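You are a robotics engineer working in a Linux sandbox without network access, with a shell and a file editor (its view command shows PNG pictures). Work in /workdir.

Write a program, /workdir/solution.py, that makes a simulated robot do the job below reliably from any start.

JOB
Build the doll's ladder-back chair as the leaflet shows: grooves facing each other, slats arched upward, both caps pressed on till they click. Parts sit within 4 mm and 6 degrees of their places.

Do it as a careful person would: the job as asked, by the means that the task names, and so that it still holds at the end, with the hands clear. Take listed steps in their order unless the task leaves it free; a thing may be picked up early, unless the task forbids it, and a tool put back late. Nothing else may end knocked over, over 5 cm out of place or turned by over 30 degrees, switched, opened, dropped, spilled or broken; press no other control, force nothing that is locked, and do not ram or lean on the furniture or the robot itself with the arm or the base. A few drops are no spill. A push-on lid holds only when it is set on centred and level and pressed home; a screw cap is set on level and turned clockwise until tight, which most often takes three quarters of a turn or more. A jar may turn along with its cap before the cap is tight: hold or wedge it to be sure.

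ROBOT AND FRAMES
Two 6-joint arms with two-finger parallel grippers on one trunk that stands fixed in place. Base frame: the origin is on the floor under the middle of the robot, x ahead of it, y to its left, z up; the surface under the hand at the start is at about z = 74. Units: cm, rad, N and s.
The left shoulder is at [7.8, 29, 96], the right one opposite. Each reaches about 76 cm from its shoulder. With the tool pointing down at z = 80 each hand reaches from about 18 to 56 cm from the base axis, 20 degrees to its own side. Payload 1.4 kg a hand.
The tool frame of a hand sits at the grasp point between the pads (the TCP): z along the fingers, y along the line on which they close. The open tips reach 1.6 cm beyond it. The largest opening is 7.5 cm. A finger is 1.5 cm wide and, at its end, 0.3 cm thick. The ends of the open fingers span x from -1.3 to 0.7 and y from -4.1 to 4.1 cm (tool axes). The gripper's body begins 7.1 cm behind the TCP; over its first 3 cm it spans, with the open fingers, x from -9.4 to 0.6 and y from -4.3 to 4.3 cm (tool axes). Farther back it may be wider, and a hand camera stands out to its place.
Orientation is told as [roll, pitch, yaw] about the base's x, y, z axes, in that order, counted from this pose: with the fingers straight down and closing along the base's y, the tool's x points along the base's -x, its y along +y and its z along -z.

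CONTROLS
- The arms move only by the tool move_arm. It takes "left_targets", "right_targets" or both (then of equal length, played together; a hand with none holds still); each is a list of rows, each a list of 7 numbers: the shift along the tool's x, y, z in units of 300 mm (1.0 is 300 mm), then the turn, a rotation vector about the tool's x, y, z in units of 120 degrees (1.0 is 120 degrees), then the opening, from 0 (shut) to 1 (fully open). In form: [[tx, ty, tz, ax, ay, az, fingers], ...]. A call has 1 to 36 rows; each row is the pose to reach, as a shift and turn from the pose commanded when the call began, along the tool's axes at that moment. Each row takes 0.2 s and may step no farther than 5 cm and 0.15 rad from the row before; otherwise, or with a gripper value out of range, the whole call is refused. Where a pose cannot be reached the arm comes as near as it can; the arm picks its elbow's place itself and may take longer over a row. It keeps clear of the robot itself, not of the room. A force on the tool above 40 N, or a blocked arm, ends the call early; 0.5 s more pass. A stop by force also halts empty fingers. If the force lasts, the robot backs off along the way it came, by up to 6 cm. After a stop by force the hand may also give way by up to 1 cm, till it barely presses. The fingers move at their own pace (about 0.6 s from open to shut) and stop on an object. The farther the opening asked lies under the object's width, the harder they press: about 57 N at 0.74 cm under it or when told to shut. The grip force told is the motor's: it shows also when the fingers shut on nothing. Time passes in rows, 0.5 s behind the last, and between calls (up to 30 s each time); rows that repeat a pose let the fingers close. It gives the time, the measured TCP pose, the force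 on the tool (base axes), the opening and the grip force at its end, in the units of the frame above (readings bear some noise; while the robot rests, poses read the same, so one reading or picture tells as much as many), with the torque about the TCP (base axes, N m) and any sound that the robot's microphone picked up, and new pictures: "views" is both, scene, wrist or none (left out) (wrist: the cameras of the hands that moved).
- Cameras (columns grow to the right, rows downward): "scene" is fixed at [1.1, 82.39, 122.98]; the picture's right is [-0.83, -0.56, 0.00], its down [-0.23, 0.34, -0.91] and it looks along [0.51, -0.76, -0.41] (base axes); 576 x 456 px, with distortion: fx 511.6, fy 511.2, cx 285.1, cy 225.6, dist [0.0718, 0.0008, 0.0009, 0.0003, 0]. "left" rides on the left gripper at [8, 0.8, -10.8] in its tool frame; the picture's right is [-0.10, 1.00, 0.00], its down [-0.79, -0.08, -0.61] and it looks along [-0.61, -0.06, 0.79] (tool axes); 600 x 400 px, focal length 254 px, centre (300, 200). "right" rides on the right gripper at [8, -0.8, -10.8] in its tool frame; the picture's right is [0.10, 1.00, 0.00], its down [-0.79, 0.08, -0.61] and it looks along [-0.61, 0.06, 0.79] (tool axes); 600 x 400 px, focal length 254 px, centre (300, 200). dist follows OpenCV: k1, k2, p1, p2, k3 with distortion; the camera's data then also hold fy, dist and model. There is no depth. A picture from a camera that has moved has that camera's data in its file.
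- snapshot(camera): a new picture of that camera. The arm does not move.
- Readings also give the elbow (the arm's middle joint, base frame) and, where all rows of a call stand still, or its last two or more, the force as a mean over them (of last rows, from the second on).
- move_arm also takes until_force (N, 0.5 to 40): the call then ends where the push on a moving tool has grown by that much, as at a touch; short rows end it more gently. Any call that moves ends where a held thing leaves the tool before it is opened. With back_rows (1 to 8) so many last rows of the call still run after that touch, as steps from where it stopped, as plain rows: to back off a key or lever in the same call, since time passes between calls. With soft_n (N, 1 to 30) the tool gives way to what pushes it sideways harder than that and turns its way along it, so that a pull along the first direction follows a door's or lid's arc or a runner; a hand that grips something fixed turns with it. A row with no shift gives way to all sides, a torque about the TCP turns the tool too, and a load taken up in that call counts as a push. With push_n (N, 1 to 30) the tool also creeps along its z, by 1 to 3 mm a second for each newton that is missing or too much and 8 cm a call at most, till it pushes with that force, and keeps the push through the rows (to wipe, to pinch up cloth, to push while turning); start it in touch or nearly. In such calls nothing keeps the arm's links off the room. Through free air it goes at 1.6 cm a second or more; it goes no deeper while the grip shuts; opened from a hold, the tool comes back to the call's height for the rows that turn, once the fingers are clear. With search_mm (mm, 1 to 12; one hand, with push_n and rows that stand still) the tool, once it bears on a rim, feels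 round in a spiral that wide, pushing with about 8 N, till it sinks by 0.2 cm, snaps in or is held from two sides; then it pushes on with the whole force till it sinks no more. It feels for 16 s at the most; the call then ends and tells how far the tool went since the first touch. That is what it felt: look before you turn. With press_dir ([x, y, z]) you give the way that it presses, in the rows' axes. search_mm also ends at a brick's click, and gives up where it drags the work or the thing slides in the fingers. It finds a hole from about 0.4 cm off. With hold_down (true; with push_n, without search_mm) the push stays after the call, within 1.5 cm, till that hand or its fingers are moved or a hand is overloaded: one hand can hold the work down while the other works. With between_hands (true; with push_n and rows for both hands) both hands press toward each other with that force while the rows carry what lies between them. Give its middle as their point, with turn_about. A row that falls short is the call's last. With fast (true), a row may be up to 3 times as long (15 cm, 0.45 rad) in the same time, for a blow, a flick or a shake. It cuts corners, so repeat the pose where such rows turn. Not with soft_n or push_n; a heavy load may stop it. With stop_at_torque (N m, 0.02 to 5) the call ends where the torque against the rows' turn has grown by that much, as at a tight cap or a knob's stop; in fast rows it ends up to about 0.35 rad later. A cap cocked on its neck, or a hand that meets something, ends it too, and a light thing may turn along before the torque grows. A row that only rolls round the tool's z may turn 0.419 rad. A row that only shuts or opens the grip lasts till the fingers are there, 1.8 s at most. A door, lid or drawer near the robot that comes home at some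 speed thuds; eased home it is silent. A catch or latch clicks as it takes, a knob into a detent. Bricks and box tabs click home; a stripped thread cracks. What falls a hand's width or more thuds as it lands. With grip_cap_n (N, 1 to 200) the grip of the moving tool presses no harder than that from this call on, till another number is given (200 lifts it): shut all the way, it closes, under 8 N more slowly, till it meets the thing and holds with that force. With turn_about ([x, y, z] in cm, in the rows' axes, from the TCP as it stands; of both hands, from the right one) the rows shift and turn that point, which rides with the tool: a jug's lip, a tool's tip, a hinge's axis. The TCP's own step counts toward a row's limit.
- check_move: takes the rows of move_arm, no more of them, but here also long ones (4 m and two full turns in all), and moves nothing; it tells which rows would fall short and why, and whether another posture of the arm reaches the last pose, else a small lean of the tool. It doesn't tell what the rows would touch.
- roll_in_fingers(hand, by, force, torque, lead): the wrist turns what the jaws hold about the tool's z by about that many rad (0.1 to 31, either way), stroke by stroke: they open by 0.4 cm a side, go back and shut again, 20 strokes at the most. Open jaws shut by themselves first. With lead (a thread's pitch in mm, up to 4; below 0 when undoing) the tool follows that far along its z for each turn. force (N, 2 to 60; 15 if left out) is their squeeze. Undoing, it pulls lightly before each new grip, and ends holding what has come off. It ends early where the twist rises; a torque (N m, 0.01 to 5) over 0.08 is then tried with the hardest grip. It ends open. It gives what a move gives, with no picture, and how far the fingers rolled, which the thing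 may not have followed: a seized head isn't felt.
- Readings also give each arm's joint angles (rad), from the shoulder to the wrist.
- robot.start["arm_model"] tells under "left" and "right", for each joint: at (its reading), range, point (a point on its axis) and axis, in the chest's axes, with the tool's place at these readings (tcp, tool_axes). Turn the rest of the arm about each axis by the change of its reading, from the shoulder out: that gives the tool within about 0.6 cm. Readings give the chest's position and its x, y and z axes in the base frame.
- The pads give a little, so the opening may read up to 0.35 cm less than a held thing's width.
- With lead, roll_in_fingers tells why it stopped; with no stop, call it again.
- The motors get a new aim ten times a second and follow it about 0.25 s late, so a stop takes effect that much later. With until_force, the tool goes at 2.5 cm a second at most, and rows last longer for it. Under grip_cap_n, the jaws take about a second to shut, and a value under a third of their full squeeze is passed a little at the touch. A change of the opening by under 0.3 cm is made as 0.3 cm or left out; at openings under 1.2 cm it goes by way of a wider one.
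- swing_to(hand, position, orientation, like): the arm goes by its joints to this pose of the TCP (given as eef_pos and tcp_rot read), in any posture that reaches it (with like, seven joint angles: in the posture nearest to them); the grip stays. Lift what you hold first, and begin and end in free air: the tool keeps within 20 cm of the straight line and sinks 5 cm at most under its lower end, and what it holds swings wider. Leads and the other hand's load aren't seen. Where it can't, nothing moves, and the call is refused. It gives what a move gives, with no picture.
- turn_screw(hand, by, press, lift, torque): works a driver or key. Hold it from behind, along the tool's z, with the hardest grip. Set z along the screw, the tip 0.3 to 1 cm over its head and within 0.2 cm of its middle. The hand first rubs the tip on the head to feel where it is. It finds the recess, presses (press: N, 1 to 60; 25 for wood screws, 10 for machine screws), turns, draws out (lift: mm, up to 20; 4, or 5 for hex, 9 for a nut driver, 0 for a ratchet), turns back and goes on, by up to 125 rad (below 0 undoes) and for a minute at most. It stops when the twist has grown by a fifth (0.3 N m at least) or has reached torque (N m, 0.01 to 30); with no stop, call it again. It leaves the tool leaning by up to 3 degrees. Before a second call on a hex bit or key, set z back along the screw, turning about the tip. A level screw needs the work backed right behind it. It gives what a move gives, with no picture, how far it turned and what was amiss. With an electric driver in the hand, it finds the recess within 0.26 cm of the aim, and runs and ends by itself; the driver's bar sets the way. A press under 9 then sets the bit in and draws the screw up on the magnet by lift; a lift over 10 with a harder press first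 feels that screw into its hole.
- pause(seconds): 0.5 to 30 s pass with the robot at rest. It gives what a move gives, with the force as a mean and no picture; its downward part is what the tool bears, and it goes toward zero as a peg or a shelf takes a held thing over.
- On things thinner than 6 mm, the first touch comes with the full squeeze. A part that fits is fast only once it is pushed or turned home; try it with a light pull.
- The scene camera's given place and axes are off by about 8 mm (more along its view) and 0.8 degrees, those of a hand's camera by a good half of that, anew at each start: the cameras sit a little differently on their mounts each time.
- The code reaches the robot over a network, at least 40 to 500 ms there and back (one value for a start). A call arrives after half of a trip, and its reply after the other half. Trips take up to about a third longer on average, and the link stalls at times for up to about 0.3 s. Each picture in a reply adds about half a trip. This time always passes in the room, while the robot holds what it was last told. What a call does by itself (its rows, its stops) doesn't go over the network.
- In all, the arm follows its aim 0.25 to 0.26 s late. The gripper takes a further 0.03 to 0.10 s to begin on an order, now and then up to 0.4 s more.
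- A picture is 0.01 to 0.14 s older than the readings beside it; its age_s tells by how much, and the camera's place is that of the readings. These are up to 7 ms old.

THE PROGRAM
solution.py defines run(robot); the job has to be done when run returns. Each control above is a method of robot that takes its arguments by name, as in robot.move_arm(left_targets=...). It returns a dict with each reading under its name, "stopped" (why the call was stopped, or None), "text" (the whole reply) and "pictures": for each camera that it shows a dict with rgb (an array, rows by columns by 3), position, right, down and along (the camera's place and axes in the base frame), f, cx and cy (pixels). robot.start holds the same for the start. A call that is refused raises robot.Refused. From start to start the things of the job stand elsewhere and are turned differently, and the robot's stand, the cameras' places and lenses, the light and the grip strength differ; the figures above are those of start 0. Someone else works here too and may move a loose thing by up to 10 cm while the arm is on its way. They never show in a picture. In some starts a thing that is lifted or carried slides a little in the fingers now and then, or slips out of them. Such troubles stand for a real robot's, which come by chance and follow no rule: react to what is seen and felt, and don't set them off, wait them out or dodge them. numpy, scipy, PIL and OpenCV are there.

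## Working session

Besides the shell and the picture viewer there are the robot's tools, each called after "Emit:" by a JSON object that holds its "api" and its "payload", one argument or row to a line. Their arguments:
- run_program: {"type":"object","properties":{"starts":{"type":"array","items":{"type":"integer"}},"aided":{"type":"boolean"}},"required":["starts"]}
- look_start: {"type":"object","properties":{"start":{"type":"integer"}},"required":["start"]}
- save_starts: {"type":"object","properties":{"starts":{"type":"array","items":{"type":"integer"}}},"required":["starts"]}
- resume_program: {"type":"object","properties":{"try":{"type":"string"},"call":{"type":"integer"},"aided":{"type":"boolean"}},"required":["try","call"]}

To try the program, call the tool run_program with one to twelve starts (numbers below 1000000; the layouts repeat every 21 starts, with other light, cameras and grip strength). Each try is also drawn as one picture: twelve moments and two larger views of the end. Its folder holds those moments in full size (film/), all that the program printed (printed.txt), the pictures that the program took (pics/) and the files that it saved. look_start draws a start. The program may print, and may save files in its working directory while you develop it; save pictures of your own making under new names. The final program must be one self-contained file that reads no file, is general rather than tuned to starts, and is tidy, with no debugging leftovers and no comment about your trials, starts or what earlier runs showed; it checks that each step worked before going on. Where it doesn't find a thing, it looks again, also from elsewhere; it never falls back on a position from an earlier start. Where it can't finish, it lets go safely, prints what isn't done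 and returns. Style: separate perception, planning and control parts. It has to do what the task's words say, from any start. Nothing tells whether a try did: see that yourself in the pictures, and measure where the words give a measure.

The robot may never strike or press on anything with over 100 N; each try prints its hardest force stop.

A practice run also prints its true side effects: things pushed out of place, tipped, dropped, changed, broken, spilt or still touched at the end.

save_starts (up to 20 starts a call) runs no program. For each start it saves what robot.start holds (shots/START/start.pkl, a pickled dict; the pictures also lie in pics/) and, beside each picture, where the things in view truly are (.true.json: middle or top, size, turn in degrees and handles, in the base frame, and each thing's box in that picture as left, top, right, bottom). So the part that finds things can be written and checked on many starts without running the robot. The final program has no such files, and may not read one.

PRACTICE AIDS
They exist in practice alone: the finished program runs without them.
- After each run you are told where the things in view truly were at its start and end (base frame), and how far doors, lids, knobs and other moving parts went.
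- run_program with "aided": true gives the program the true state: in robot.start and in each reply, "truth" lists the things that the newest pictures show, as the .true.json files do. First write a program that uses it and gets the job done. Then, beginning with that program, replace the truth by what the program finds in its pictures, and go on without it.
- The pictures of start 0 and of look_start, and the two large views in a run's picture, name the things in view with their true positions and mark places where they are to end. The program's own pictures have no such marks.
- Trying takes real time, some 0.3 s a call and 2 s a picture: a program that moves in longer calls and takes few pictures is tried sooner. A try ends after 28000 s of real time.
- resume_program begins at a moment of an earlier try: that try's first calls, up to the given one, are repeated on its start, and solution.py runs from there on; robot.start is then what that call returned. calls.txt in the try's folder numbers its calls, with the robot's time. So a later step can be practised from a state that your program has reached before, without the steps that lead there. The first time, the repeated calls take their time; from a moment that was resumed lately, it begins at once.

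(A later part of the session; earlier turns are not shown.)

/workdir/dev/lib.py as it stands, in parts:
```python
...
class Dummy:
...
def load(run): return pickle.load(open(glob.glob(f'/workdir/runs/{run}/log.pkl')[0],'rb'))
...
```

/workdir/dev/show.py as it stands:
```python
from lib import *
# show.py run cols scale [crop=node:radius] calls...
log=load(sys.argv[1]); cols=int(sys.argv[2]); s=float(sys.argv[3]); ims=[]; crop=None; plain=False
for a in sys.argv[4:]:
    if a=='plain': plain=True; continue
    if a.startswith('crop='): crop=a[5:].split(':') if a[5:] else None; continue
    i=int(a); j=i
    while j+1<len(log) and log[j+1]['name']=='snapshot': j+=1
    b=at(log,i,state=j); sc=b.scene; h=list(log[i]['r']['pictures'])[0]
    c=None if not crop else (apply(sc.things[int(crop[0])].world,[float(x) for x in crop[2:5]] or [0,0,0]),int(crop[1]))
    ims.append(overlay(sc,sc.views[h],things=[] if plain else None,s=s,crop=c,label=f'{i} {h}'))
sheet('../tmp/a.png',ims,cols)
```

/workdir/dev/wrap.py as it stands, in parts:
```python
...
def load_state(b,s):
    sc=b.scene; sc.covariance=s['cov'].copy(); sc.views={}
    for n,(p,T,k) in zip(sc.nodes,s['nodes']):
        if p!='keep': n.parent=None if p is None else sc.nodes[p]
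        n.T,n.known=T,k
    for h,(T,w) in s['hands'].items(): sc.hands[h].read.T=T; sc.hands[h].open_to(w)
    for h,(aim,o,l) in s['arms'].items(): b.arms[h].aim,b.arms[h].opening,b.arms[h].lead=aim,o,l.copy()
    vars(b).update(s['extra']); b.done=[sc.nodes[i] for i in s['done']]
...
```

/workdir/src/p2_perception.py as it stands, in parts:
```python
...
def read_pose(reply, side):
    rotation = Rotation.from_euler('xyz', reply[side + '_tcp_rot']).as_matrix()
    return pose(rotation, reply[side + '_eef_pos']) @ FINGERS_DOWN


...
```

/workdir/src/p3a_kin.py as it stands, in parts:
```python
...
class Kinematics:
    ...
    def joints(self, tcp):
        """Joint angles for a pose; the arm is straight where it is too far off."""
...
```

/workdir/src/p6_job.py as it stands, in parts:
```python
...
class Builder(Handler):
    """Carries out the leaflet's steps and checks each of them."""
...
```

```bash
cd /workdir; cat dev/lib.py; cut -c1-190 runs/013_start0/dbg.txt | grep -v '   try' | grep -n -v -E 'approach|hover' | head -150
```

```text
import pickle, glob, json, time, sys, os
for f in sorted(glob.glob('/workdir/src/p*.py')): exec(compile(open(f).read(),f,'exec'))
np.set_printoptions(precision=2,suppress=True,linewidth=200)
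def overlay(sc,view,things=None,s=2,crop=None,blockers=None,label=''):
    im=cv2.resize(view.image[...,::-1].clip(0,255).astype(np.uint8),None,fx=s,fy=s,interpolation=cv2.INTER_CUBIC)
    for t in sc.traces([view],[t for t in sc.things if t.known] if things is None else things,blockers):
        for u in (t.pixels+.5)*s-.5: im[int(round(u[1])),int(round(u[0]))]=(0,255,0)
    if crop is not None:
        u=(view.project(np.asarray(crop[0],float))[0]*s); r=int(crop[1]*s)
        im=cv2.getRectSubPix(im,(2*r+1,2*r+1),(float(int(np.clip(u[0],r,im.shape[1]-r-1))),float(int(np.clip(u[1],r,im.shape[0]-r-1)))))
    im=np.ascontiguousarray(im[::-1,::-1])
    if label: cv2.putText(im,label,(3,14),0,.5,(255,255,0),1)
    return im
def sheet(path,ims,cols):
    ims=list(ims); h=max(i.shape[0] for i in ims); w=max(i.shape[1] for i in ims)
    ims=[cv2.copyMakeBorder(i,0,h-i.shape[0],0,w-i.shape[1],0) for i in ims]
    while len(ims)%cols: ims.append(ims[0]*0)
    cv2.imwrite(path,np.vstack([np.hstack(ims[i:i+cols]) for i in range(0,len(ims),cols)]))
def tw(T):
    t=to_twist(T); t[3:]=np.degrees(t[3:]); return t
_src=open('/workdir/dev/wrap.py').read()
exec(_src[_src.index('def dump_state'):_src.index('class Rec')])
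def DBG(*a): print(*[round(x,2) if isinstance(x,float) else x for x in a])
class Dummy:
    def __init__(s,start): s.start=start
def load(run): return pickle.load(open(glob.glob(f'/workdir/runs/{run}/log.pkl')[0],'rb'))
def at(log,i,views=True,state=None):
    """the builder as it was after call i, with the pictures that were current then"""
    b=Builder(Dummy(log[0]['r'])); load_state(b,log[i if state is None else state]['state'])
    while views and log[i]['name']=='snapshot':
        for h,p in log[i]['r']['pictures'].items():
            if h not in b.scene.views: b.scene.see(h,p)
        i-=1
    return b
1:[4] find board True [47.36 41.17 75.29] -94.1 0.0
2:[4] find board True [ 45.09 -23.03  75.29] -103.22 0.0
3:[4] find frame True [51.33  9.43 78.25] 40.2 0.0
4:[4] find cap True [ 34.76 -18.38  76.02] 0.15 0.0
5:[4] find cap True [30.79 40.43 75.22] -0.24 0.0
6:[4] find pad True [ 46.68 -26.39  75.63] 147.91 0.0
7:[4] shove left [-0.55  3.26  9.72] -130.35 [35.5  1. ]
11:[13] grip 2.09 [ 1.07 -0.63  2.59] [-0.   -0.   -0.09 -0.    0.    0.  ]
12:[21] post right [   0.      0.     10.2  -172.13    0.     52.63] 0.0
16:[30] grip 1.41 [-0.02  0.15  0.42] [ 0.2  -0.    0.17 -0.    0.01  0.  ]
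17:[38] offer [ 1.24 -1.07  0.75] [   5.27    0.      8.32 -172.33   -0.47   51.37] poL79 slL74 slL76 slL75 boL78 frL75 poR81 slR67 slR72 boR76 poR80 frR81 boL80 paL71 poL76 caL80 caL79 caR80
18:[41] offer [-0.17  0.12  2.12] frL74 poR83 frR83 poL76
20:[47] DOWN [-0.04  0.04 -0.01] [-0.2  0.3  2.8] frL74
23:[56] DOWN [ 0.03  0.01 -0.77] [0.  0.6 0. ] frL73
24:[59] seat [ 0.01  0.02 -1.73] [-0.7 -0.1  5.1]
25:[63] sits post 0.08 0.59 poL79 slL74 slL73 slL74 boL76 frL74 poL79 poR80 slR73 slR68 slR69 boR73 frR85 poR84 boL81 paL70 caL76 caL80 caR76
26:[63] post left [   0.      0.     10.2  -172.13    0.     52.63] 0.0
29:[70] grip 1.41 [-0.36  0.12  0.3 ] [ 0.1  -0.   -0.15  0.   -0.    0.  ]
30:[78] surprise 6 [('post', np.float64(0.46), np.float64(0.6))]
31:[78] surprise 6 [('post', np.float64(0.13), np.float64(0.58))]
32:[78] offer [-0.03 -0.59  0.75] [   5.91   -0.4     9.77 -171.72    1.28   46.54] frR76 poR74 slR68 slR60 boR75 boR81 poL60 boL80 frL81 poL78 paL67 paR75 poR58 caR80
33:[81] offer [-0.24 -0.28  0.  ] frR76 poR75 frL82 poL78 poL79 poR62
35:[87] DOWN [-0.07  0.01 -0.5 ] [-0.8  0.9 -0.1] poR63
36:[90] seat [-0.01 -0.07 -1.26] [ 0.  -0.1  1.5]
37:[93] seat [-0.01  0.02 -2.86] [-0.5 -0.2  0.7]
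38:[98] sits post 0.05 0.78 frR76 poR81 poR81 frL77 poL84 boR80 slR69 boR74 boL80 paR67 paL70 caL78 caR79
39:[98] slat left [   0.28   -0.      3.49 -174.27    0.     45.07] 0.0
42:[106] grip 0.36 [-1.37 -0.13  0.44] [ 0.03  0.   -0.03 -0.    0.   -0.  ]
43:[114] offer [-0.04  0.09  1.59] [  1.31   0.03   3.05 173.79  -0.58 -44.82] frL81 poL81 poL83 poR79 poR82 boL81 slR78 boR74 slL76 paL71 caL76
44:[117] offer [-0.07  0.02  0.85] frL81 poL83 poL82 poR78 poR83 slR78 slL75
46:[123] DOWN [-0.03  0.02 -0.64] [ 0.6 -0.2  0.4] slR75
47:[126] DOWN [-0.05 -0.04 -0.4 ] [0.8 0.1 0.4] slR75
48:[130] slid 5.48 [-0.11  0.1  -4.64] [-0.5  0.7  0.8]
49:[134] sits slat 5.53 1.52 frL79 poL83 poL81 poR80 poR82 boL81 boR75 paL68 caL80
50:[134] poke right [  0.     1.03   4.96 104.09 104.09 -37.89]
52:[140] astray ['slat'] frR78 poR77 poR80 slR35 slR62 slR70 boR76 caR81
53:[148] sits slat 0.19 0.38 frR81 poR80 poR81 frL71 poL73 poL73 slL75 slL74 boL77 slR64 boR72 boL73 caL73 caR77 caL76 paL50
54:[148] slat left [   0.28   -0.      3.49 -174.27    0.     45.07] 0.0
57:[155] grip 0.36 [-0.42  0.06  0.31] [ 0.21  0.    0.17 -0.   -0.    0.  ]
58:[164] offer [-0.53 -0.08  0.97] [  1.22   0.04   2.97 173.81  -1.26 -45.63] frL81 poL81 poL77 slL63 poR78 poR81 boL80 slR75 boR73 slL73 paL71 caL78
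59:[167] offer [-0.1  -0.03  1.03] frL81 poL77 poL80 slL62 poR79 poR81 slR77 slL72
61:[173] DOWN [-0.03  0.11 -0.39] [ 1.4 -0.9  0.4] slL54
62:[176] DOWN [-0.02  0.13  0.03] [ 1.6 -0.2  3.5] slL56
65:[185] DOWN [-0.08  0.03 -0.64] [ 2.1 -1.3  0.2] slL52
66:[188] DOWN [-0.11 -0.03 -0.63] [ 0.8 -1.6  0.4] slL57
67:[192] slid 5.41 [-0.04  0.09 -4.6 ] [ 0.3 -0.2 -0.3]
68:[196] astray ['slat'] frL81 poL81 poL77 slL41 poR77 poR81 boL80 boR75 paL70 caL77
69:[196] astray ['slat'] frL81 poL81 poL77 slL38 poR77 poR81 boL80 boR75 paL70 caL77
70:[196] sits slat 0.12 0.82 frL81 poL81 poL77 slL38 poR77 poR81 boL80 boR75 paL70 caL77
71:[196] slat left [   0.28   -0.      3.49 -174.27    0.     45.07] 0.0
74:[204] grip 0.36 [-0.39  0.06  0.46] [-0.05  0.    0.    0.   -0.    0.  ]
75:[207]     stopped in row 7 (left hand): the held thing left the tool; the commanded pose is now the measured one
76:[207] TROUBLE stopped in row 7 (left hand): the held thing left the tool; the commanded pose is now the measured one
77:[211] find slat True [44.   37.83 75.33] -133.79 89.01
81:[220] grip 1.08 [-0.91  0.34  3.3 ] [-0.11 -0.   -0.53  0.   -0.   -0.  ]
82:[221] hand over left [ 33.34 -13.37 102.21] [-0.81  0.24  1.65 -2.87 -0.37  1.72] [   0.28   -0.      3.49 -174.27    0.     45.07]
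85:[231] grip 0.36 [-0.21 -0.3   0.14] [-0.04 -0.   -0.03  0.    0.   -0.  ]
86:[234] hand over right [ 48.33 -10.88  88.93] [ 0.05  1.04  0.96 -1.61  1.1  -1.51] [   2.27    1.5     1.8    12.43 -102.15  109.08]
89:[244] grip 1.11 [-1.01  0.62  0.11] [ 0.05 -0.   -0.12 -0.   -0.    0.  ]
90:[248] hand over left [ 39.87  -2.92 102.06] [-0.52  0.52  0.97 -1.94 -0.6   0.69] [ -0.28   0.     3.49   0.   151.     0.  ]
93:[257] grip 0.38 [-0.22 -0.39 -0.14] [-0.09  0.    0.04 -0.    0.    0.  ]
94:[260] hand over right [ 45.85 -10.27 109.6 ] [ 0.11  0.31  1.17 -1.8   0.86 -2.  ] [ -2.27  -1.5    1.8  -83.88 -10.21 -33.04]
97:[270] grip 1.09 [-1.08  0.2  -0.07] [ 0.03 -0.   -0.16  0.   -0.    0.  ]
98:[274] hand over left [ 35.52  -9.28 103.53] [-0.72  0.3   1.3  -2.38 -0.41  0.99] [   0.1    -0.      3.51 -176.69    0.     34.35]
102:[285] grip 0.36 [-0.63 -0.27 -0.49] [ 0.14  0.   -0.03 -0.    0.    0.  ]
103:[288] hand over right [ 31.5    1.82 100.88] [ 0.83 -0.24  2.22 -3.05  0.4   1.79] [   1.53    1.5     2.19   44.41 -120.4   112.74]
104:[294] astray ['cap'] frL77 poL77 poL79 slL73 slL77 slL72 boL77 boL84 caL38
107:[298] grip 1.09 [-0.46  0.66  0.43] [ 0.    0.    0.02 -0.    0.   -0.  ]
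108:[302] TROUBLE no hand gets a good hold of the slat
109:[307]     stopped in row 13 (left hand): the held thing left the tool; the commanded pose is now the measured one
110:[307] TROUBLE stopped in row 13 (left hand): the held thing left the tool; the commanded pose is now the measured one
111:[311] find slat True [33.39 29.75 74.33] 151.93 95.16
117:[326]     stopped in row 4 (left hand): the force on the tool passed its limit at 40 N (the readings are from after the stop); the commanded pose is now the measured one
118:[326] TROUBLE stopped in row 4 (left hand): the force on the tool passed its limit at 40 N (the readings are from after the stop); the commanded pose is now the measured one
119:[332] surprise 3 [('slat', np.float64(0.16), np.float64(0.62))]
120:[332] TROUBLE no hand can take the slat as it lies
121:[336] TROUBLE no hand can take the slat as it lies
122:[337] Traceback (most recent call last):
123:  File "solution.py", line 2033, in run
124:         ~~~~~~~~~~~~~~~~~~~~~~~~~~~~~~~^^^^^
125:  File "solution.py", line 2044, in main
126:    giving,grasp=P.meeting('right',part,[x for x in grasps_for(part.kind) if not tilt(x.lean)]); taking=giving@part.T@grasp.T; sc.restore(saved)
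127:    ^^^^^^^^^^^^
128:TypeError: cannot unpack non-iterable NoneType object
129:
```

```bash
cd /workdir; f(){ echo "=== $1"; cut -c1-150 runs/013_start$1/dbg.txt | grep -v '   try' | grep -v -E 'approach|hover|offer|DOWN|find board|\] +stopped|press|surprise' | sed -E 's/( [a-z]{2}[LR][0-9]{2})+ ?[a-zLR0-9]*$//' | cut -c1-130; }; f 1; f 2
```

```text
=== 1
[4] find frame True [55.72 -7.46 78.25] 169.96 0.0
[4] find cap True [ 38.07 -40.39  76.02] -0.25 0.0
[4] find cap True [48.03 23.07 76.02] -0.01 0.0
[4] find pad True [ 47.05 -32.55  75.64] -172.16 0.0
[4] shove right [0.55 3.26 9.72] 100.14 [35.5  1. ]
[7] astray ['frame']
[7] TROUBLE the frame is not where it was
[11] find frame True [57.34  1.08 78.25] 168.12 0.0
[11] shove right [4.43 0.15 9.68] 58.22 [35.5  1. ]
[18] grip 1.03 [-0.25 -0.46  1.09] [-0.18 -0.   -0.03  0.    0.    0.  ]
[25] shove left [ 4.43 -1.25  9.72] 46.16 [35.05  1.42]
[34] grip 1.03 [-0.48  0.9   1.74] [ 0.16 -0.   -0.14 -0.    0.01  0.  ]
[41] post right [   0.      0.     10.2  -172.13    0.     52.63] 0.0
[48] grip 1.41 [-0.48  0.02  0.48] [ 0.07 -0.    0.    0.    0.01  0.  ]
[52] TROUBLE stopped in row 13 (right hand): the held thing left the tool; the commanded pose is now the measured one
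[56] find post True [46.43 -0.31 74.75] 179.5 89.66
[65] grip 1.41 [-0.98  0.34  1.81] [ 0.12  0.    0.07 -0.    0.    0.  ]
[66] hand over right [38.22  1.04 91.42] [ 0.61  0.2   1.94 -3.02  0.63  0.81] [   0.      0.     10.2  -172.13    0.     52.63]
[77] grip 1.41 [-0.51  0.58 -0.1 ] [-0.06 -0.    0.1   0.   -0.    0.  ]
[113] seat [ 0.03  0.04 -1.78] [0.9 0.3 6. ]
[117] sits post 0.06 0.47
[117] post left [  0.     0.    10.2  -97.52  97.52  45.48] 0.0
[126] grip 1.41 [-0.52  0.1   0.31] [-0.24  0.   -0.14  0.    0.    0.  ]
[145] seat [-0.03  0.03 -1.75] [-0.9  1.3  3.5]
[151] sits post 0.05 2.77
[151] slat left [ -0.28   0.     3.49   0.   151.     0.  ] 0.0
[159] grip 0.38 [-0.31  0.17  0.39] [-0.06  0.   -0.05 -0.   -0.   -0.  ]
[203] slid 5.48 [ 0.06 -0.13 -4.55] [ 0.  -0.2  0. ]
[207] sits slat 4.12 2.06
[207] poke right [  -0.     -1.03    4.96 -104.09  104.09   37.89]
[211] astray ['slat']
[219] sits slat 0.1 1.24
[219] slat left [ -0.28   0.     3.49   0.   151.     0.  ] 0.0
[228] grip 0.38 [-0.29  0.27  0.29] [-0.01  0.    0.01  0.   -0.    0.  ]
[252] slid 5.19 [ 0.07  0.   -4.42] [ 0.2 -0.6  1. ]
[256] sits slat 0.13 0.56
[256] slat left [ -0.28   0.     3.49   0.   151.     0.  ] 0.0
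[265] grip 0.38 [0.09 0.36 0.29] [-0.11  0.    0.03  0.   -0.    0.  ]
[289] slid 3.8 [ 0.02  0.07 -3.19] [ 0.3 -1.1  0.6]
[293] sits slat 0.13 0.77
[293] cap right [ -0.44   0.16   1.96  25.24 143.12  -7.96] 0.0
[302] grip 1.67 [-0.21  0.37  0.45] [-0.06  0.   -0.06  0.    0.    0.  ]
[335]     heard: snap
[340] cap left [ -0.37   0.13   2.03  26.96 152.91  -5.98] 0.0
[348] grip 1.71 [-0.39  0.26  0.38] [0.23 0.   0.03 0.   0.01 0.  ]
[351] TROUBLE stopped in row 7 (left hand): the held thing left the tool; the commanded pose is now the measured one
[355] find cap True [47.05 21.32 75.72] 103.71 86.0
[355] cap left [ -0.99   0.     1.75   0.   110.     0.  ] 0.0
[362] grip 1.67 [-0.13  0.42  1.05] [ 0.03  0.    0.04 -0.   -0.    0.  ]
[389] cap left [ -0.47   0.     1.96   0.   145.     0.  ] 0.0
[396] grip 1.67 [ 0.24 -0.34 -0.14] [-0.04  0.   -0.05 -0.    0.   -0.  ]
[409]     heard: snap
[414] pad right [   0.28   -0.      2.43 -179.32    0.     15.69] 0.0
[421] grip 5.51 [-0.04  0.09  0.41] [-0.   -0.   -0.14 -0.    0.    0.  ]
[499] TROUBLE the pad does not go in
[589] TROUBLE the pad does not go in
=== 2
[4] find frame True [54.69 -3.91 78.25] -131.71 0.0
[4] find cap True [ 42.79 -28.69  76.02] 0.4 0.0
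[4] find cap True [43.19 42.37 76.02] 0.54 0.0
[4] find pad True [ 53.36 -36.96  75.63] 153.2 0.0
[4] shove right [ 0.85 -3.97  9.68] 41.75 [35.5  1. ]
[11] grip 0.68 [-0.03  0.08  1.73] [-0.09  0.   -0.02 -0.   -0.   -0.  ]
[18] post right [   0.      0.     10.2  -172.13    0.     52.63] 0.0
[25] grip 1.4 [-0.2   0.1   0.44] [-0.11 -0.   -0.02  0.   -0.    0.  ]
[53] seat [-0.05 -0.01 -1.8 ] [ 0.4 -0.4  5.6]
[57] sits post 0.06 0.27
[57] post left [   0.      0.     10.2  -172.13    0.     52.63] 0.0
[65] grip 1.41 [-0.03  0.19  0.31] [-0.03  0.   -0.04 -0.    0.    0.  ]
[120] seat [-0.05  0.11 -1.82] [-0.5  0.8  4.2]
[125] sits post 0.06 0.31
[125] slat left [   0.28   -0.      3.49 -174.27    0.     45.07] 0.0
[135] grip 0.38 [-1.61  0.07  0.25] [ 0.11  0.    0.22 -0.   -0.    0.  ]
[174] slid 5.48 [ 0.13 -0.08 -4.72] [-0.7  0.9  1.2]
[178] sits slat 2.59 2.92
[178] poke right [  0.     1.03   4.96 104.09 104.09 -37.89]
[192] sits slat 0.09 1.25
[192] slat left [   0.28   -0.      3.49 -174.27    0.     45.07] 0.0
[199] grip 0.38 [-0.48  0.16  0.41] [ 0.08 -0.    0.   -0.    0.   -0.  ]
[220] astray ['slat']
[226] astray ['slat']
[245] slid 5.19 [ 0.09 -0.03 -4.35] [-0.4 -0.1  0.1]
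[249] astray ['slat']
[249] astray ['slat']
[249] sits slat 0.2 0.82
[249] slat left [   0.28   -0.      3.49 -174.27    0.     45.07] 0.0
[257] grip 0.38 [-0.18  0.33  0.4 ] [-0.01 -0.   -0.03  0.    0.    0.  ]
[281] slid 3.8 [-0.04 -0.01 -3.32] [0.6 0.3 0.8]
[285] sits slat 0.15 1.28
[285] cap right [ -0.39   0.     2.03   0.   155.     0.  ] 0.0
[292] grip 1.69 [-0.13  0.07  0.48] [0.1  0.   0.05 0.   0.   0.  ]
[319]     heard: snap
[324] cap left [ -0.44  -0.16   1.96 -25.24 143.12   7.96] 0.0
[331] grip 1.68 [-0.73 -0.28  0.79] [ 0.13 -0.    0.   -0.    0.   -0.  ]
[339] astray ['slat', 'cap']
[363] astray ['post', 'slat']
[366] astray ['post', 'slat']
[367]     heard: snap
[372] pad right [   0.55   -0.      2.46 -177.27    0.     31.26] 0.0
[381] grip 5.5 [-0.32  0.37  1.22] [-0.02 -0.   -0.01  0.   -0.    0.  ]
[385] TROUBLE stopped in row 15 (right hand): the held thing left the tool; the commanded pose is now the measured one
[389] find pad True [ 42.82 -26.25  75.64] 16.52 0.0
[389] pad right [ -0.28   0.     2.43   0.   170.     0.  ] 0.0
[396] grip 5.5 [0.34 0.24 0.9 ] [-0.02 -0.    0.06  0.    0.    0.  ]
[403] astray ['cap']
[416] placed [-0.01  0.12  0.32  6.78  0.51 -0.86]
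[423] sits pad 0.06 2.31
[427] astray ['slat']
[427] sits post 0.09 3.6
[427] sits post 0.12 4.31
[427] TROUBLE the post has left its place
[432] shove left [-0.22 -3.97  9.68] -49.59 [35.65 -0.42]
[435] astray ['slat']
[437] astray ['slat']
[439] astray ['slat']
[441] astray ['slat']
[443] astray ['slat']
[446] grip 0.0 [-2.24  1.94 26.69] [-0.5  -0.   -1.7  -0.   -0.03 -0.  ]
[447] TROUBLE the fingers did not close on the frame
[452] shove left [-0.22 -3.97  9.68] -48.65 [36.02 -0.19]
[455] astray ['slat']
[457] astray ['slat']
[459] astray ['slat']
[461] astray ['slat']
[463] astray ['slat']
[464] TROUBLE stopped in row 7 (left hand): the arm was blocked (hand on something outside); the commanded pose is now the measure
[469] astray ['slat', 'slat', 'slat']
[469] shove left [-0.22 -3.97  9.68] -43.24 [34.18  2.46]
[470] TROUBLE stopped in row 21 (left hand): the force on the tool passed its limit at 40 N (the readings are from after the stop)
[475] astray ['slat', 'slat', 'cap', 'pad', 'cap', 'post', 'post', 'slat', 'frame']
[475] find frame False [34.19  2.47 78.25] -46.76 0.02
[475] find post True [56.27 16.49 74.77] -42.3 92.85
[479] Traceback (most recent call last):
  File "solution.py", line 2033, in run
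         ~~~~~~~~~~~~~~~~~~~~~~~~~~~~~~~^^^^^
  File "solution.py", line 2039, in main
    b=Builder(robot); b.build(); sc,P=b.scene,b.planner
                      ~~~~~~~^^
  File "solution.py", line 1974, in build
    self.work()
    ~~~~~~~~~^^
  File "solution.py", line 1960, in work
    self.survey(scene.boards + [self.frame] + self.to_do())
    ~~~~~~~~~~~^^^^^^^^^^^^^^^^^^^^^^^^^^^^^^^^^^^^^^^^^^^^
  File "solution.py", line 1562, in survey
    if self.search(wanted, goals, least):
       ~~~~~~~~~~~^^^^^^^^^^^^^^^^^^^^^^
  File "solution.py", line 1546, in search
    found = scene.find(thing, 14, demand) or scene.find(thing, np.inf, demand)
            ~~~~~~~~~~^^^^^^^^^^^^^^^^^^^
  File "solution.py", line 968, in find
    match = self._rest_at(thing, T, pattern)
  File "solution.py", line 956, in _rest_at
    match, _ = self.choose(thing, [(None, T @ rest, pattern.doubt, T) for rest in pattern.rests])
               ~~~~~~~~~~~^^^^^^^^^^^^^^^^^^^^^^^^^^^^^^^^^^^^^^^^^^^^^^^^^^^^^^^^^^^^^^^^^^^^^^^
  File "solution.py", line 943, in choose
    self.fit([view], family)
    ~~~~~~~~^^^^^^^^^^^^^^^^
  File "solution.py", line 692, in fit
    change = self._search(traces, root)
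  File "solution.py", line 668, in _search
    _, sizes, modes = np.linalg.svd(moves.reshape(-1, len(root)) / np.sqrt(len(chosen)), full_matrices=False)
                      ~~~~~~~~~~~~~^^^^^^^^^^^^^^^^^^^^^^^^^^^^^^^^^^^^^^^^^^^^^^^^^^^^^^^^^^^^^^^^^^^^^^^^^^
    u, s, vh = gufunc(a, signature=signature)
               ~~~~~~^^^^^^^^^^^^^^^^^^^^^^^^
    raise LinAlgError("SVD did not converge")
numpy.linalg.LinAlgError: SVD did not converge
```

```bash
cd /workdir; cat > dev/brief.sh <<'EOF'
#!/bin/bash
# brief.sh run [from] : compact log
for r in "$@"; do echo "=== $r"; cut -c1-190 /workdir/runs/$r/dbg.txt | grep -v '   try' | grep -v -E 'approach|hover|offer|DOWN|find board|\] +stopped|press|surprise|\] grip|seat|slid|^ |^\[4\] find (cap|pad)|\] (post|slat|cap|pad) (left|right)' | sed -E 's/( [a-z]{2}[LR][0-9]{2})+ ?[a-zLR0-9]*$//; s/; the commanded.*//; s/\(the readings.*//' | cut -c1-130; done
EOF
chmod +x dev/brief.sh; dev/brief.sh 013_start{4,5,6,8,11,12,13,18}; grep -c "left the tool" runs/01[01]*/dbg.txt
```

```text
=== 013_start4
[4] find frame True [50.93  8.9  78.25] -10.36 0.0
[4] shove left [-0.55  3.26  9.72] -79.51 [35.5  1. ]
[77] sits post 0.07 0.55
[81] TROUBLE stopped in row 34 (left hand): the force on the tool passed its limit at 46 N 
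[82] TROUBLE stopped in row 20 (left hand): the force on the tool passed its limit at 42 N 
[83] TROUBLE stopped in row 20 (left hand): the force on the tool passed its limit at 40 N 
[84] TROUBLE stopped in row 18 (left hand): the force on the tool passed its limit at 43 N 
[85] TROUBLE stopped in row 9 (left hand): the force on the tool passed its limit at 52 N 
[86] TROUBLE stopped in row 3 (left hand): the force on the tool passed its limit at 57 N 
[87] Traceback (most recent call last):
<run_path>.Trouble: stopped in row 2 (left hand): the force on the tool passed its limit at 40 N 

=== 013_start5
[4] find frame True [52.43 -2.73 78.25] 23.03 0.0
[4] shove right [-4.43 -1.25  9.72] -112.88 [35.5  1. ]
[55] sits post 0.05 0.35
[98] sits post 0.04 1.26
[136] sits slat 7.36 1.27
[136] poke right [  0.     1.03   4.96 104.09 104.09 -37.89]
[140] astray ['slat']
[148] sits slat 0.12 1.13
[184] sits slat 0.07 0.54
[222] sits slat 0.1 0.45
[268]     heard: snap
[308] TROUBLE stopped in row 3 (right hand): the arm was blocked (hand on the other arm)
[312] TROUBLE the cap has slipped out
[319] find cap True [ 31.45 -60.82  74.92] 97.77 86.0
[319] TROUBLE no hand can take the cap as it lies
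[326] TROUBLE no hand can take the cap as it lies
[333] TROUBLE no hand can take the cap as it lies
[340] TROUBLE no hand can take the cap as it lies
[345] Traceback (most recent call last):
TypeError: cannot unpack non-iterable NoneType object

=== 013_start6
[4] find frame True [53.89 13.08 78.25] -94.73 0.0
[8] find cap False [-0.    0.    1.22] 0.0 0.0
[12] find cap True [29.57 37.64 75.22] 0.0 0.0
[12] shove left [-0.55 -3.97  9.72] 5.37 [35.5  1.5]
[73] sits post 0.06 0.11
[105] sits post 0.03 0.98
[109] astray ['board']
[143] sits slat 7.37 1.99
[143] poke right [  0.     1.03   4.96 104.09 104.09 -37.89]
[147] astray ['slat']
[155] sits slat 0.05 1.04
[195] sits slat 0.04 0.87
[244] sits slat 0.08 0.91
[299]     heard: snap
[304] shove right [ 0.22 -3.97  9.68] 4.72 [35.5  1.5]
[327] TROUBLE stopped in row 6 (left hand): the force on the tool passed its limit at 44 N 
[349] TROUBLE the fingers did not close on the cap
[357] astray ['cap']
[357] TROUBLE the cap is not where it was
[361] find cap True [39.02 39.87 75.72] 95.06 86.0
[376] TROUBLE the fingers did not close on the cap
[378]     heard: thud
[381] astray ['cap', 'board']
[417] TROUBLE could not find the board, cap
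[446] TROUBLE stopped in row 5 (left hand): the held thing left the tool
[448] Traceback (most recent call last):
TypeError: cannot unpack non-iterable NoneType object

=== 013_start8
[4] find frame True [54.51  2.09 78.25] -69.37 0.0
[4] shove right [ 4.43 -1.55  9.68] -20.51 [35.5  1. ]
[50] sits post 0.06 0.36
[109] astray ['post', 'frame']
[109] TROUBLE the post is not home in its socket
[113] astray ['post', 'frame']
[113] find frame True [33.91 -1.56 78.25] -74.48 0.0
[113] find post True [45.75  2.73 74.82] -149.38 90.61
[113] shove right [ 0.55 -3.97  9.72] -15.54 [35.  11.5]
[132] astray ['post']
[132] TROUBLE the post is not where it was
[136] find post True [ 24.23 -11.64  75.11] -172.04 80.15
[136] shove left [-0.22 -3.97  9.68] -0.42 [35.5  1. ]
[172] TROUBLE the fingers did not close on the post
[189] TROUBLE the fingers did not close on the post
[194] astray ['post']
[194] find post True [ 23.94 -11.92  74.59] 0.29 97.59
[202] TROUBLE the fingers did not close on the post
[215] TROUBLE the fingers did not close on the post
=== 013_start11
[4] find frame True [52.68 -4.02 78.25] -34.79 0.0
[4] shove right [-4.43 -1.25  9.72] -55.24 [35.5  1. ]
[52] sits post 0.05 0.48
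[90] sits post 0.04 0.05
[132] sits slat 7.9 1.66
[132] poke right [  0.     1.03   4.96 104.09 104.09 -37.89]
[136] astray ['slat']
[145] sits slat 0.08 0.91
[181] sits slat 0.2 0.8
[219] sits slat 0.19 1.28
[252]     heard: snap
[291]     heard: snap
[380] TROUBLE the pad does not go in
[470] TROUBLE the pad does not go in
[501] placed [-0.01  0.01  0.06  3.6  -0.81  1.78]
[508] astray ['slat', 'slat']
[508] sits pad 0.2 6.93
[514] astray ['slat', 'slat']
[514] TROUBLE no hand can take the pad as it lies
[518] TROUBLE no hand can take the pad as it lies
[522] astray ['slat', 'slat']
[522] TROUBLE no hand can take the pad as it lies
=== 013_start12
[4] find frame True [54.8  -1.51 78.25] 24.62 0.0
[4] shove right [-0.85 -3.97  9.68] -71.62 [35.5  1. ]
[24] shove right [ 4.43 -1.25  9.72] -42.78 [37.1  -0.67]
[70] sits post 0.04 0.68
[169] TROUBLE the post does not go in
[175]     heard: thud | stopped in row 18 (left hand): the held thing left the tool
[175] TROUBLE stopped in row 18 (left hand): the held thing left the tool
[179] find post True [23.84  8.3  74.23] -0.22 97.21
[187] TROUBLE the fingers did not close on the post
[195] astray ['post']
[200] TROUBLE the fingers did not close on the post
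[208] astray ['post']
[213] TROUBLE the fingers did not close on the post
[221] astray ['post']
[226] TROUBLE the fingers did not close on the post
=== 013_start13
[4] find frame True [52.61  2.88 78.25] 71.35 0.0
[4] shove left [-0.22  3.26  9.68] -161.36 [35.5  1. ]
[59] sits post 0.05 0.44
[109] sits post 0.07 0.42
[149] sits slat 7.8 2.61
[149] poke right [  0.     1.03   4.96 104.09 104.09 -37.89]
[153] astray ['slat']
[162] sits slat 0.09 0.47
[209] sits slat 0.19 0.73
[245] sits slat 0.41 2.19
[245] poke left [   1.03   -0.      4.96 -169.14    0.     61.56]
[258] sits slat 0.16 0.64
[295]     heard: snap
[317] TROUBLE the fingers did not close on the cap
[341] TROUBLE the fingers did not close on the cap
[372] TROUBLE the fingers did not close on the cap
[409] TROUBLE the fingers did not close on the cap
[446] TROUBLE the fingers did not close on the cap
[480] TROUBLE the fingers did not close on the cap
=== 013_start18
[4] find frame True [53.37 10.38 78.25] -149.67 0.0
[4] shove left [ 4.43 -1.25  9.72] 59.71 [35.5  1. ]
[7] astray ['frame']
[7] TROUBLE the frame is not where it was
[11] find frame True [58.45  2.22 78.25] -145.12 0.0
[11] shove left [ 4.43 -1.55  9.68] 55.12 [35.5  1. ]
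[19] TROUBLE stopped in row 6 (left hand): the held thing left the tool
[23] find frame True [57.88  2.5  78.25] -146.34 0.0
[23] shove left [ 4.43 -1.55  9.68] 56.34 [35.5  1. ]
[58]     heard: thud, thud
[60] astray ['frame']
[60] TROUBLE the frame is not where it was
[65] astray ['frame']
[65] find frame True [21.47 25.75 78.25] 90.16 0.0
[65] shove left [-0.22  3.26  9.68] -180.16 [35.5  1. ]
[66] TROUBLE stopped in row 19 (left hand): the arm was blocked (arm near the robot's body)
[70] astray ['frame']
[70] find frame True [21.77 30.28 78.25] 0.68 0.0
[70] shove left [-0.22  3.26  9.68] -90.68 [35.5  1. ]
[73] astray ['frame']
[73] TROUBLE the frame is not where it was
[77] find frame True [22.84 25.88 78.25] -88.93 0.0
[77] shove left [-4.43 -0.92  9.68] -1.07 [35.5  1. ]
[80] astray ['frame']
[80] TROUBLE the frame is not where it was
runs/011_start0/dbg.txt:2
runs/011_start1/dbg.txt:0
runs/011_start10/dbg.txt:0
runs/011_start2/dbg.txt:0
runs/011_start6/dbg.txt:0
runs/011_start9/dbg.txt:0
```

```bash
cd /workdir/dev; export OMP_NUM_THREADS=1 OPENBLAS_NUM_THREADS=1; sed -n '/^\[77\]/,$p' ../runs/013_start4/dbg.txt | cut -c1-200 | head -8; cat > calls.py <<'EOF'
from lib import *
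log=load(sys.argv[1]); b=Builder(Dummy(log[0]['r']))
for i in range(int(sys.argv[2]),min(len(log),int(sys.argv[3])+1)):
    l=log[i]; r=l['r']
    if l['name']!='move_arm': print(i,l['name'],l['kw'].get('camera')); continue
    h=[k for k in l['kw'] if 'targets' in k][0].split('_')[0]; load_state(b,l['state'])
    print(i,h,len(l['kw'][h+'_targets']),'/'.join(x for x in l['stack'][3:-1]),'pos',np.array(r[h+'_eef_pos']),'aim',b.arms[h].aim[:3,3],'q',b.arms[h].model.joints(read_pose(r,h)),'w',r[h+'_width'],'F',r[h+'_contact_force'],'STOP' if r['stopped'] else '')
EOF
python calls.py 013_start4 74 83; python show.py 013_start4 2 1 76 77 80
```

```text
[77] sits post 0.07 0.55 frL70 poL79 poR77 slR72 slR67 slR66 boR76 frR85 poR85 boL74 paL63 caR78 caL68
[77] post left [   0.      0.     10.2  -172.13    0.     52.63] 0.0
[78]     left hand out of reach, approached as far as the arm can: row 5 (row 5: the arm would meet the robot's body; short by 0.7 cm and 0.017 rad)
[79]     left hand out of reach, approached as far as the arm can: row 2 (row 2: the arm would meet the robot's body; short by 0.7 cm and 0.035 rad)
[80] approach post [ 27.01 -14.18 -26.8   43.7   -7.78  54.9 ] frL69 poL80 boL74 paL56
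[81]     stopped in row 34 (left hand): the force on the tool passed its limit at 46 N (the readings are from after the stop); the commanded pose is now the measured one
[81] TROUBLE stopped in row 34 (left hand): the force on the tool passed its limit at 46 N (the readings are from after the stop); the commanded pose is now the measured one
[82]     stopped in row 20 (left hand): the force on the tool passed its limit at 42 N (the readings are from after the stop); the commanded pose is now the measured one
74 right 2 fit_post/let_go/open pos [39.53  5.18 90.09] aim [39.25  4.94 89.28] q [ 0.73  0.63  1.09 -2.11  0.42  0.76] w 4.19 F [0.0, 0.5, 0.8] 
75 right 9 fit_post/withdraw/glide pos [39.68  5.21 98.42] aim [39.64  5.24 98.12] q [ 0.72  0.64  0.75 -1.77  0.42  0.75] w 4.19 F [-1.5, -0.9, -1.7] 
76 snapshot left
77 snapshot right
78 left 29 fit_post/take/pick/approach/reach/travel/follow pos [19.61 11.51 92.48] aim [51.16 35.92 94.2 ] q [-0.93 -0.71  2.4  -2.44 -0.03 -0.06] w 4.25 F [-1.9, -0.2, -0.5] 
79 left 9 fit_post/take/pick/approach/settle pos [19.54 11.73 92.44] aim [51.17 35.83 93.24] q [-0.91 -0.71  2.4  -2.42 -0.04 -0.06] w 4.25 F [-0.6, -0.6, -0.2] 
80 snapshot left
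81 left 36 fit_post/take/pick/approach/settle pos [36.91 27.49 76.73] aim [36.91 27.49 76.73] q [ 0.11  0.34  2.29 -3.13 -0.44 -0.28] w 4.23 F [-2.2, 0.0, 3.6] STOP
82 left 36 glide pos [40.5  37.84 78.34] aim [40.5  37.84 78.34] q [ 0.59  0.53  2.16 -3.28 -0.91 -0.24] w 3.91 F [0.6, -2.3, 4.6] STOP
83 left 36 glide pos [36.37 47.41 80.06] aim [36.37 47.41 80.06] q [ 0.99  0.69  2.07 -3.31 -1.34 -0.3 ] w 3.91 F [0.6, 0.3, -0.6] STOP
```

View /workdir/runs/013_start4/film.png

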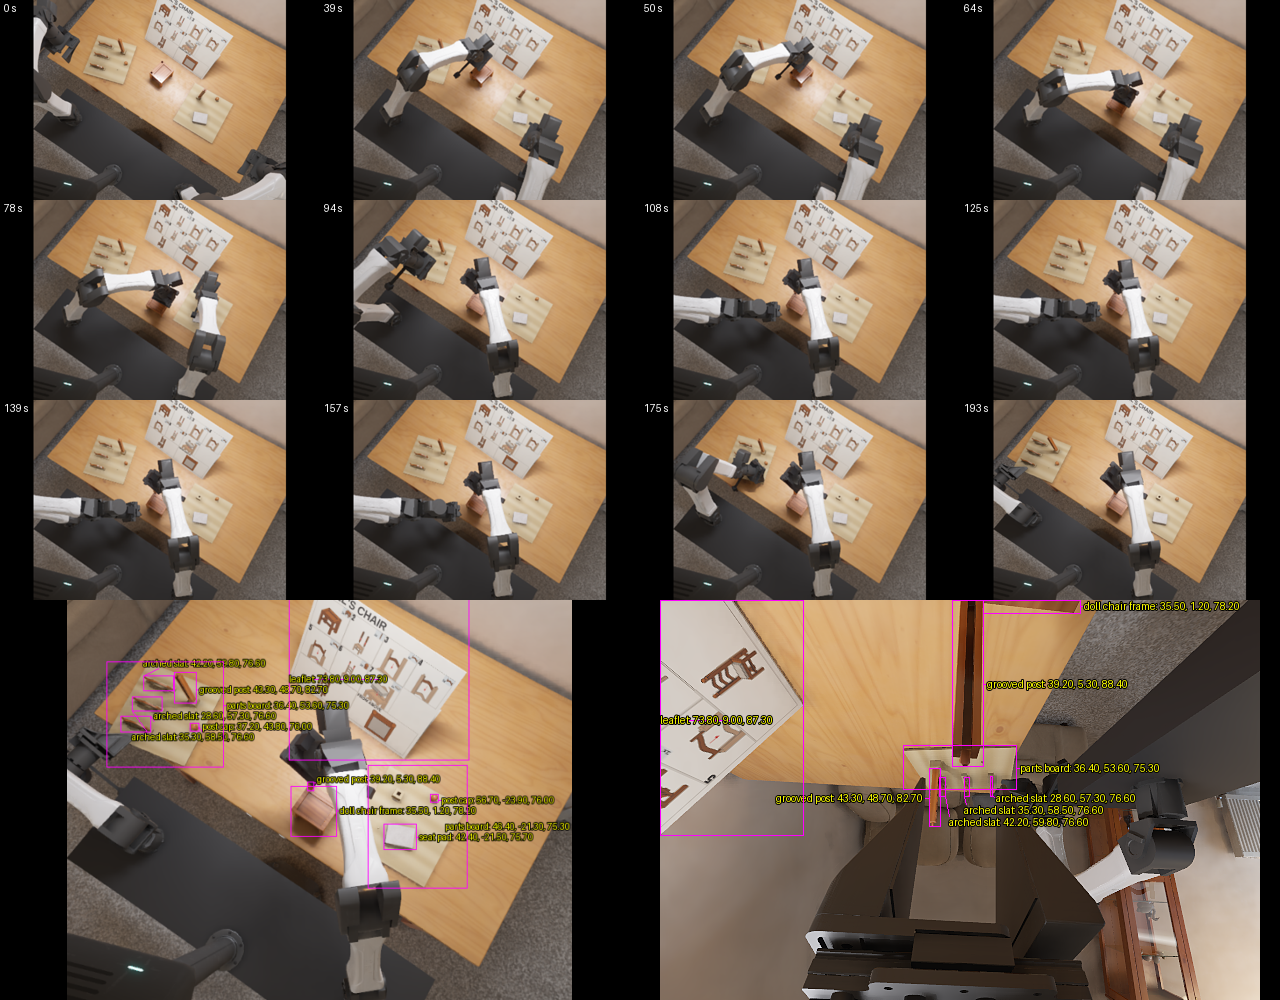

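```bash
cd /workdir/dev; export OMP_NUM_THREADS=1 OPENBLAS_NUM_THREADS=1; cat > t.py <<'EOF'
from lib import *
log=load('013_start4')
print(log[78]['r']['text'][:1500]); print(log[78]['r'].keys())
EOF
python t.py | cut -c1-400; grep -h -E "out of reach|robot's body|other arm|blocked" ../runs/01*/dbg.txt | grep -v TROUBLE | cut -c1-260 | head -40; grep -c -E "out of reach" ../runs/01*/dbg.txt | grep -v ':0'
```

```text
time_s: 165.8
left_eef_pos: [19.61, 11.51, 92.48]
left_tcp_rot: [0.028, -0.749, -1.009]
left_contact_force: [-1.9, -0.2, -0.5]
left_wrist_torque: [-0.01, -0.04, 0.01]
left_width: 4.25
left_grasp_force: 0.0
left_joint angles: [0.929, -0.712, 0.0, 2.639, 0.464, 1.545, -0.059]
left_elbow: [-3.09, 42.19, 116.01]
left hand out of reach, approached as far as the arm can: row 5 (row 5: the arm would meet the robot's body; short by 0.7 cm and 0.017 rad)
right_eef_pos: [39.69, 5.21, 98.42]
right_tcp_rot: [0.026, -0.562, 1.552]
right_contact_force: [-0.7, -0.5, -0.7]
right_wrist_torque: [-0.01, -0.02, 0.03]
right_width: 4.19
right_grasp_force: 0.1
right_joint angles: [0.723, 0.644, 0.0, 0.984, 1.131, 1.147, -0.752]
right_elbow: [19.4, -18.2, 117.09]
left joints allow a turn about the tool's z of: [2.094, 0.0]
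chest position: [-0.01, 0.0, 96.0]
chest axes: [[1.0, 0.0, 0.0], [0.0, 1.0, 0.0], [0.0, 0.0, 1.0]]
dict_keys(['stopped', 'text', 'time_s', 'left_eef_pos', 'left_tcp_rot', 'left_contact_force', 'left_wrist_torque', 'left_width', 'left_grasp_force', 'left_joint angles', 'left_elbow', 'left hand out of reach, approached as far as the arm can', 'right_eef_pos', 'right_tcp_rot', 'right_contact_force', 'right_wrist_torque', 'right_width', 'right_grasp_force', 'right_joint angles', 'right_elbow', "lef
    raise Trouble(f"the {self.side} arm stopped: {self.reply['stopped'] or 'out of reach'}")
[306]     right hand out of reach, approached as far as the arm can: row 4 (row 4: the arm would meet the robot's body; short by 0.9 cm and 0.0 rad)
    raise Trouble(f"the {self.side} arm stopped: {self.reply['stopped'] or 'out of reach'}")
<run_path>.Trouble: the right arm stopped: out of reach
[215]     left hand out of reach, approached as far as the arm can: row 16 (row 16: the arm would meet the robot's body; short by 0.6 cm and 0.14 rad)
    raise Trouble(f"the {self.side} arm stopped: {self.reply['stopped'] or 'out of reach'}")
<run_path>.Trouble: the left arm stopped: out of reach
[270]     left hand out of reach, approached as far as the arm can: row 14 (row 14: the arm would meet the robot's body; short by 1.0 cm and 0.07 rad)
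[301]     left hand out of reach, approached as far as the arm can: row 1 (row 1: the arm would meet the robot's body; short by 2.3 cm and 0.105 rad)
[302]     left hand out of reach, approached as far as the arm can: row 4 (row 4: the arm would meet the robot's body; short by 0.6 cm and 0.017 rad)
[304]     left hand out of reach, approached as far as the arm can: row 1 (row 1: the arm would meet the robot's body; short by 1.0 cm and 0.035 rad)
[306]     left hand out of reach, approached as far as the arm can: row 1 (row 1: the arm would meet the robot's body; short by 0.9 cm and 0.052 rad)
[308]     left hand out of reach, approached as far as the arm can: row 1 (row 1: the arm would meet the robot's body; short by 2.3 cm and 0.14 rad)
[310]     left hand out of reach, approached as far as the arm can: row 1 (row 1: the arm would meet the robot's body; short by 1.2 cm and 0.087 rad)
[342]     left hand out of reach, approached as far as the arm can: row 4 (row 4: joint 4 at its end (1 is at the shoulder); short by 0.6 cm and 0.017 rad)
[346]     left hand out of reach, approached as far as the arm can: row 1 (row 1: joint 4 at its end (1 is at the shoulder); short by 0.8 cm and 0.07 rad)
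[347]     left hand out of reach, approached as far as the arm can: row 17 (row 17: joint 4 at its end (1 is at the shoulder); short by 3.2 cm and 0.122 rad)
[352]     left hand out of reach, approached as far as the arm can: row 21 (row 21: joint 4 at its end (1 is at the shoulder); short by 1.3 cm and 0.052 rad)
[353]     left hand out of reach, approached as far as the arm can: row 5 (row 5: joint 4 at its end (1 is at the shoulder); short by 0.3 cm and 0.07 rad)
[356]     left hand out of reach, approached as far as the arm can: row 2 (row 2: joint 4 at its end (1 is at the shoulder); short by 1.2 cm and 0.035 rad)
[359]     left hand out of reach, approached as far as the arm can: row 15 (row 15: joint 4 at its end (1 is at the shoulder); short by 1.0 cm and 0.052 rad)
[360]     left hand out of reach, approached as far as the arm can: row 2 (row 2: joint 4 at its end (1 is at the shoulder); short by 0.6 cm and 0.07 rad)
[361]     left hand out of reach, approached as far as the arm can: row 9 (row 9: joint 6 at its end (1 is at the shoulder); short by 1.3 cm and 0.14 rad)
[362]     left hand out of reach, approached as far as the arm can: row 4 (row 4: joint 4 at its end (1 is at the shoulder); short by 1.0 cm and 0.035 rad)
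[364]     left hand out of reach, approached as far as the arm can: row 1 (row 1: joint 4 at its end (1 is at the shoulder); short by 0.9 cm and 0.052 rad)
[365]     left hand out of reach, approached as far as the arm can: row 1 (row 1: joint 4 at its end (1 is at the shoulder); short by 4.4 cm and 0.017 rad)
[366]     left hand out of reach, approached as far as the arm can: row 7 (row 7: joint 4 at its end (1 is at the shoulder); short by 0.3 cm and 0.017 rad)
[367]     left hand out of reach, approached as far as the arm can: row 4 (row 4: joint 4 at its end (1 is at the shoulder); short by 0.4 cm and 0.017 rad)
[368]     left hand out of reach, approached as far as the arm can: row 27 (row 27: joint 6 at its end (1 is at the shoulder); short by 0.4 cm and 0.035 rad)
[369]     left hand out of reach, approached as far as the arm can: row 2 (row 2: joint 6 at its end (1 is at the shoulder); short by 0.4 cm and 0.035 rad)
[373]     left hand out of reach, approached as far as the arm can: row 1 (row 1: joint 6 at its end (1 is at the shoulder); short by 1.0 cm and 0.087 rad)
[377]     left hand out of reach, approached as far as the arm can: row 1 (row 1: joint 6 at its end (1 is at the shoulder); short by 0.6 cm and 0.07 rad)
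[378]     left hand out of reach, approached as far as the arm can: row 1 (row 1: joint 6 at its end (1 is at the shoulder); short by 1.2 cm and 0.122 rad)
[379]     left hand out of reach, approached as far as the arm can: row 14 (row 14: joint 6 at its end (1 is at the shoulder); short by 0.9 cm and 0.105 rad)
[382]     left hand out of reach, approached as far as the arm can: row 2 (row 2: joint 5 at its end (1 is at the shoulder); short by 0.8 cm and 0.052 rad)
[385]     left hand out of reach, approached as far as the arm can: row 10 (row 10: joint 6 at its end (1 is at the shoulder); short by 0.4 cm and 0.017 rad)
[388]     left hand out of reach, approached as far as the arm can: row 7 (row 7: joint 6 at its end (1 is at the shoulder); short by 1.0 cm and 0.052 rad)
[391]     left hand out of reach, approached as far as the arm can: row 5 (row 5: joint 6 at its end (1 is at the shoulder); short by 0.8 cm and 0.07 rad)
[394]     left hand out of reach, approached as far as the arm can: row 3 (row 3: joint 6 at its end (1 is at the shoulder); short by 0.5 cm and 0.07 rad)
[395]     left hand out of reach, approached as far as the arm can: row 2 (row 2: joint 6 at its end (1 is at the shoulder); short by 0.8 cm and 0.087 rad)
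../runs/011_start0/dbg.txt:1
../runs/011_start10/dbg.txt:3
../runs/011_start9/dbg.txt:3
../runs/013_start13/dbg.txt:91
../runs/013_start18/dbg.txt:4
../runs/013_start4/dbg.txt:2
../runs/013_start5/dbg.txt:46
../runs/013_start6/dbg.txt:6
```

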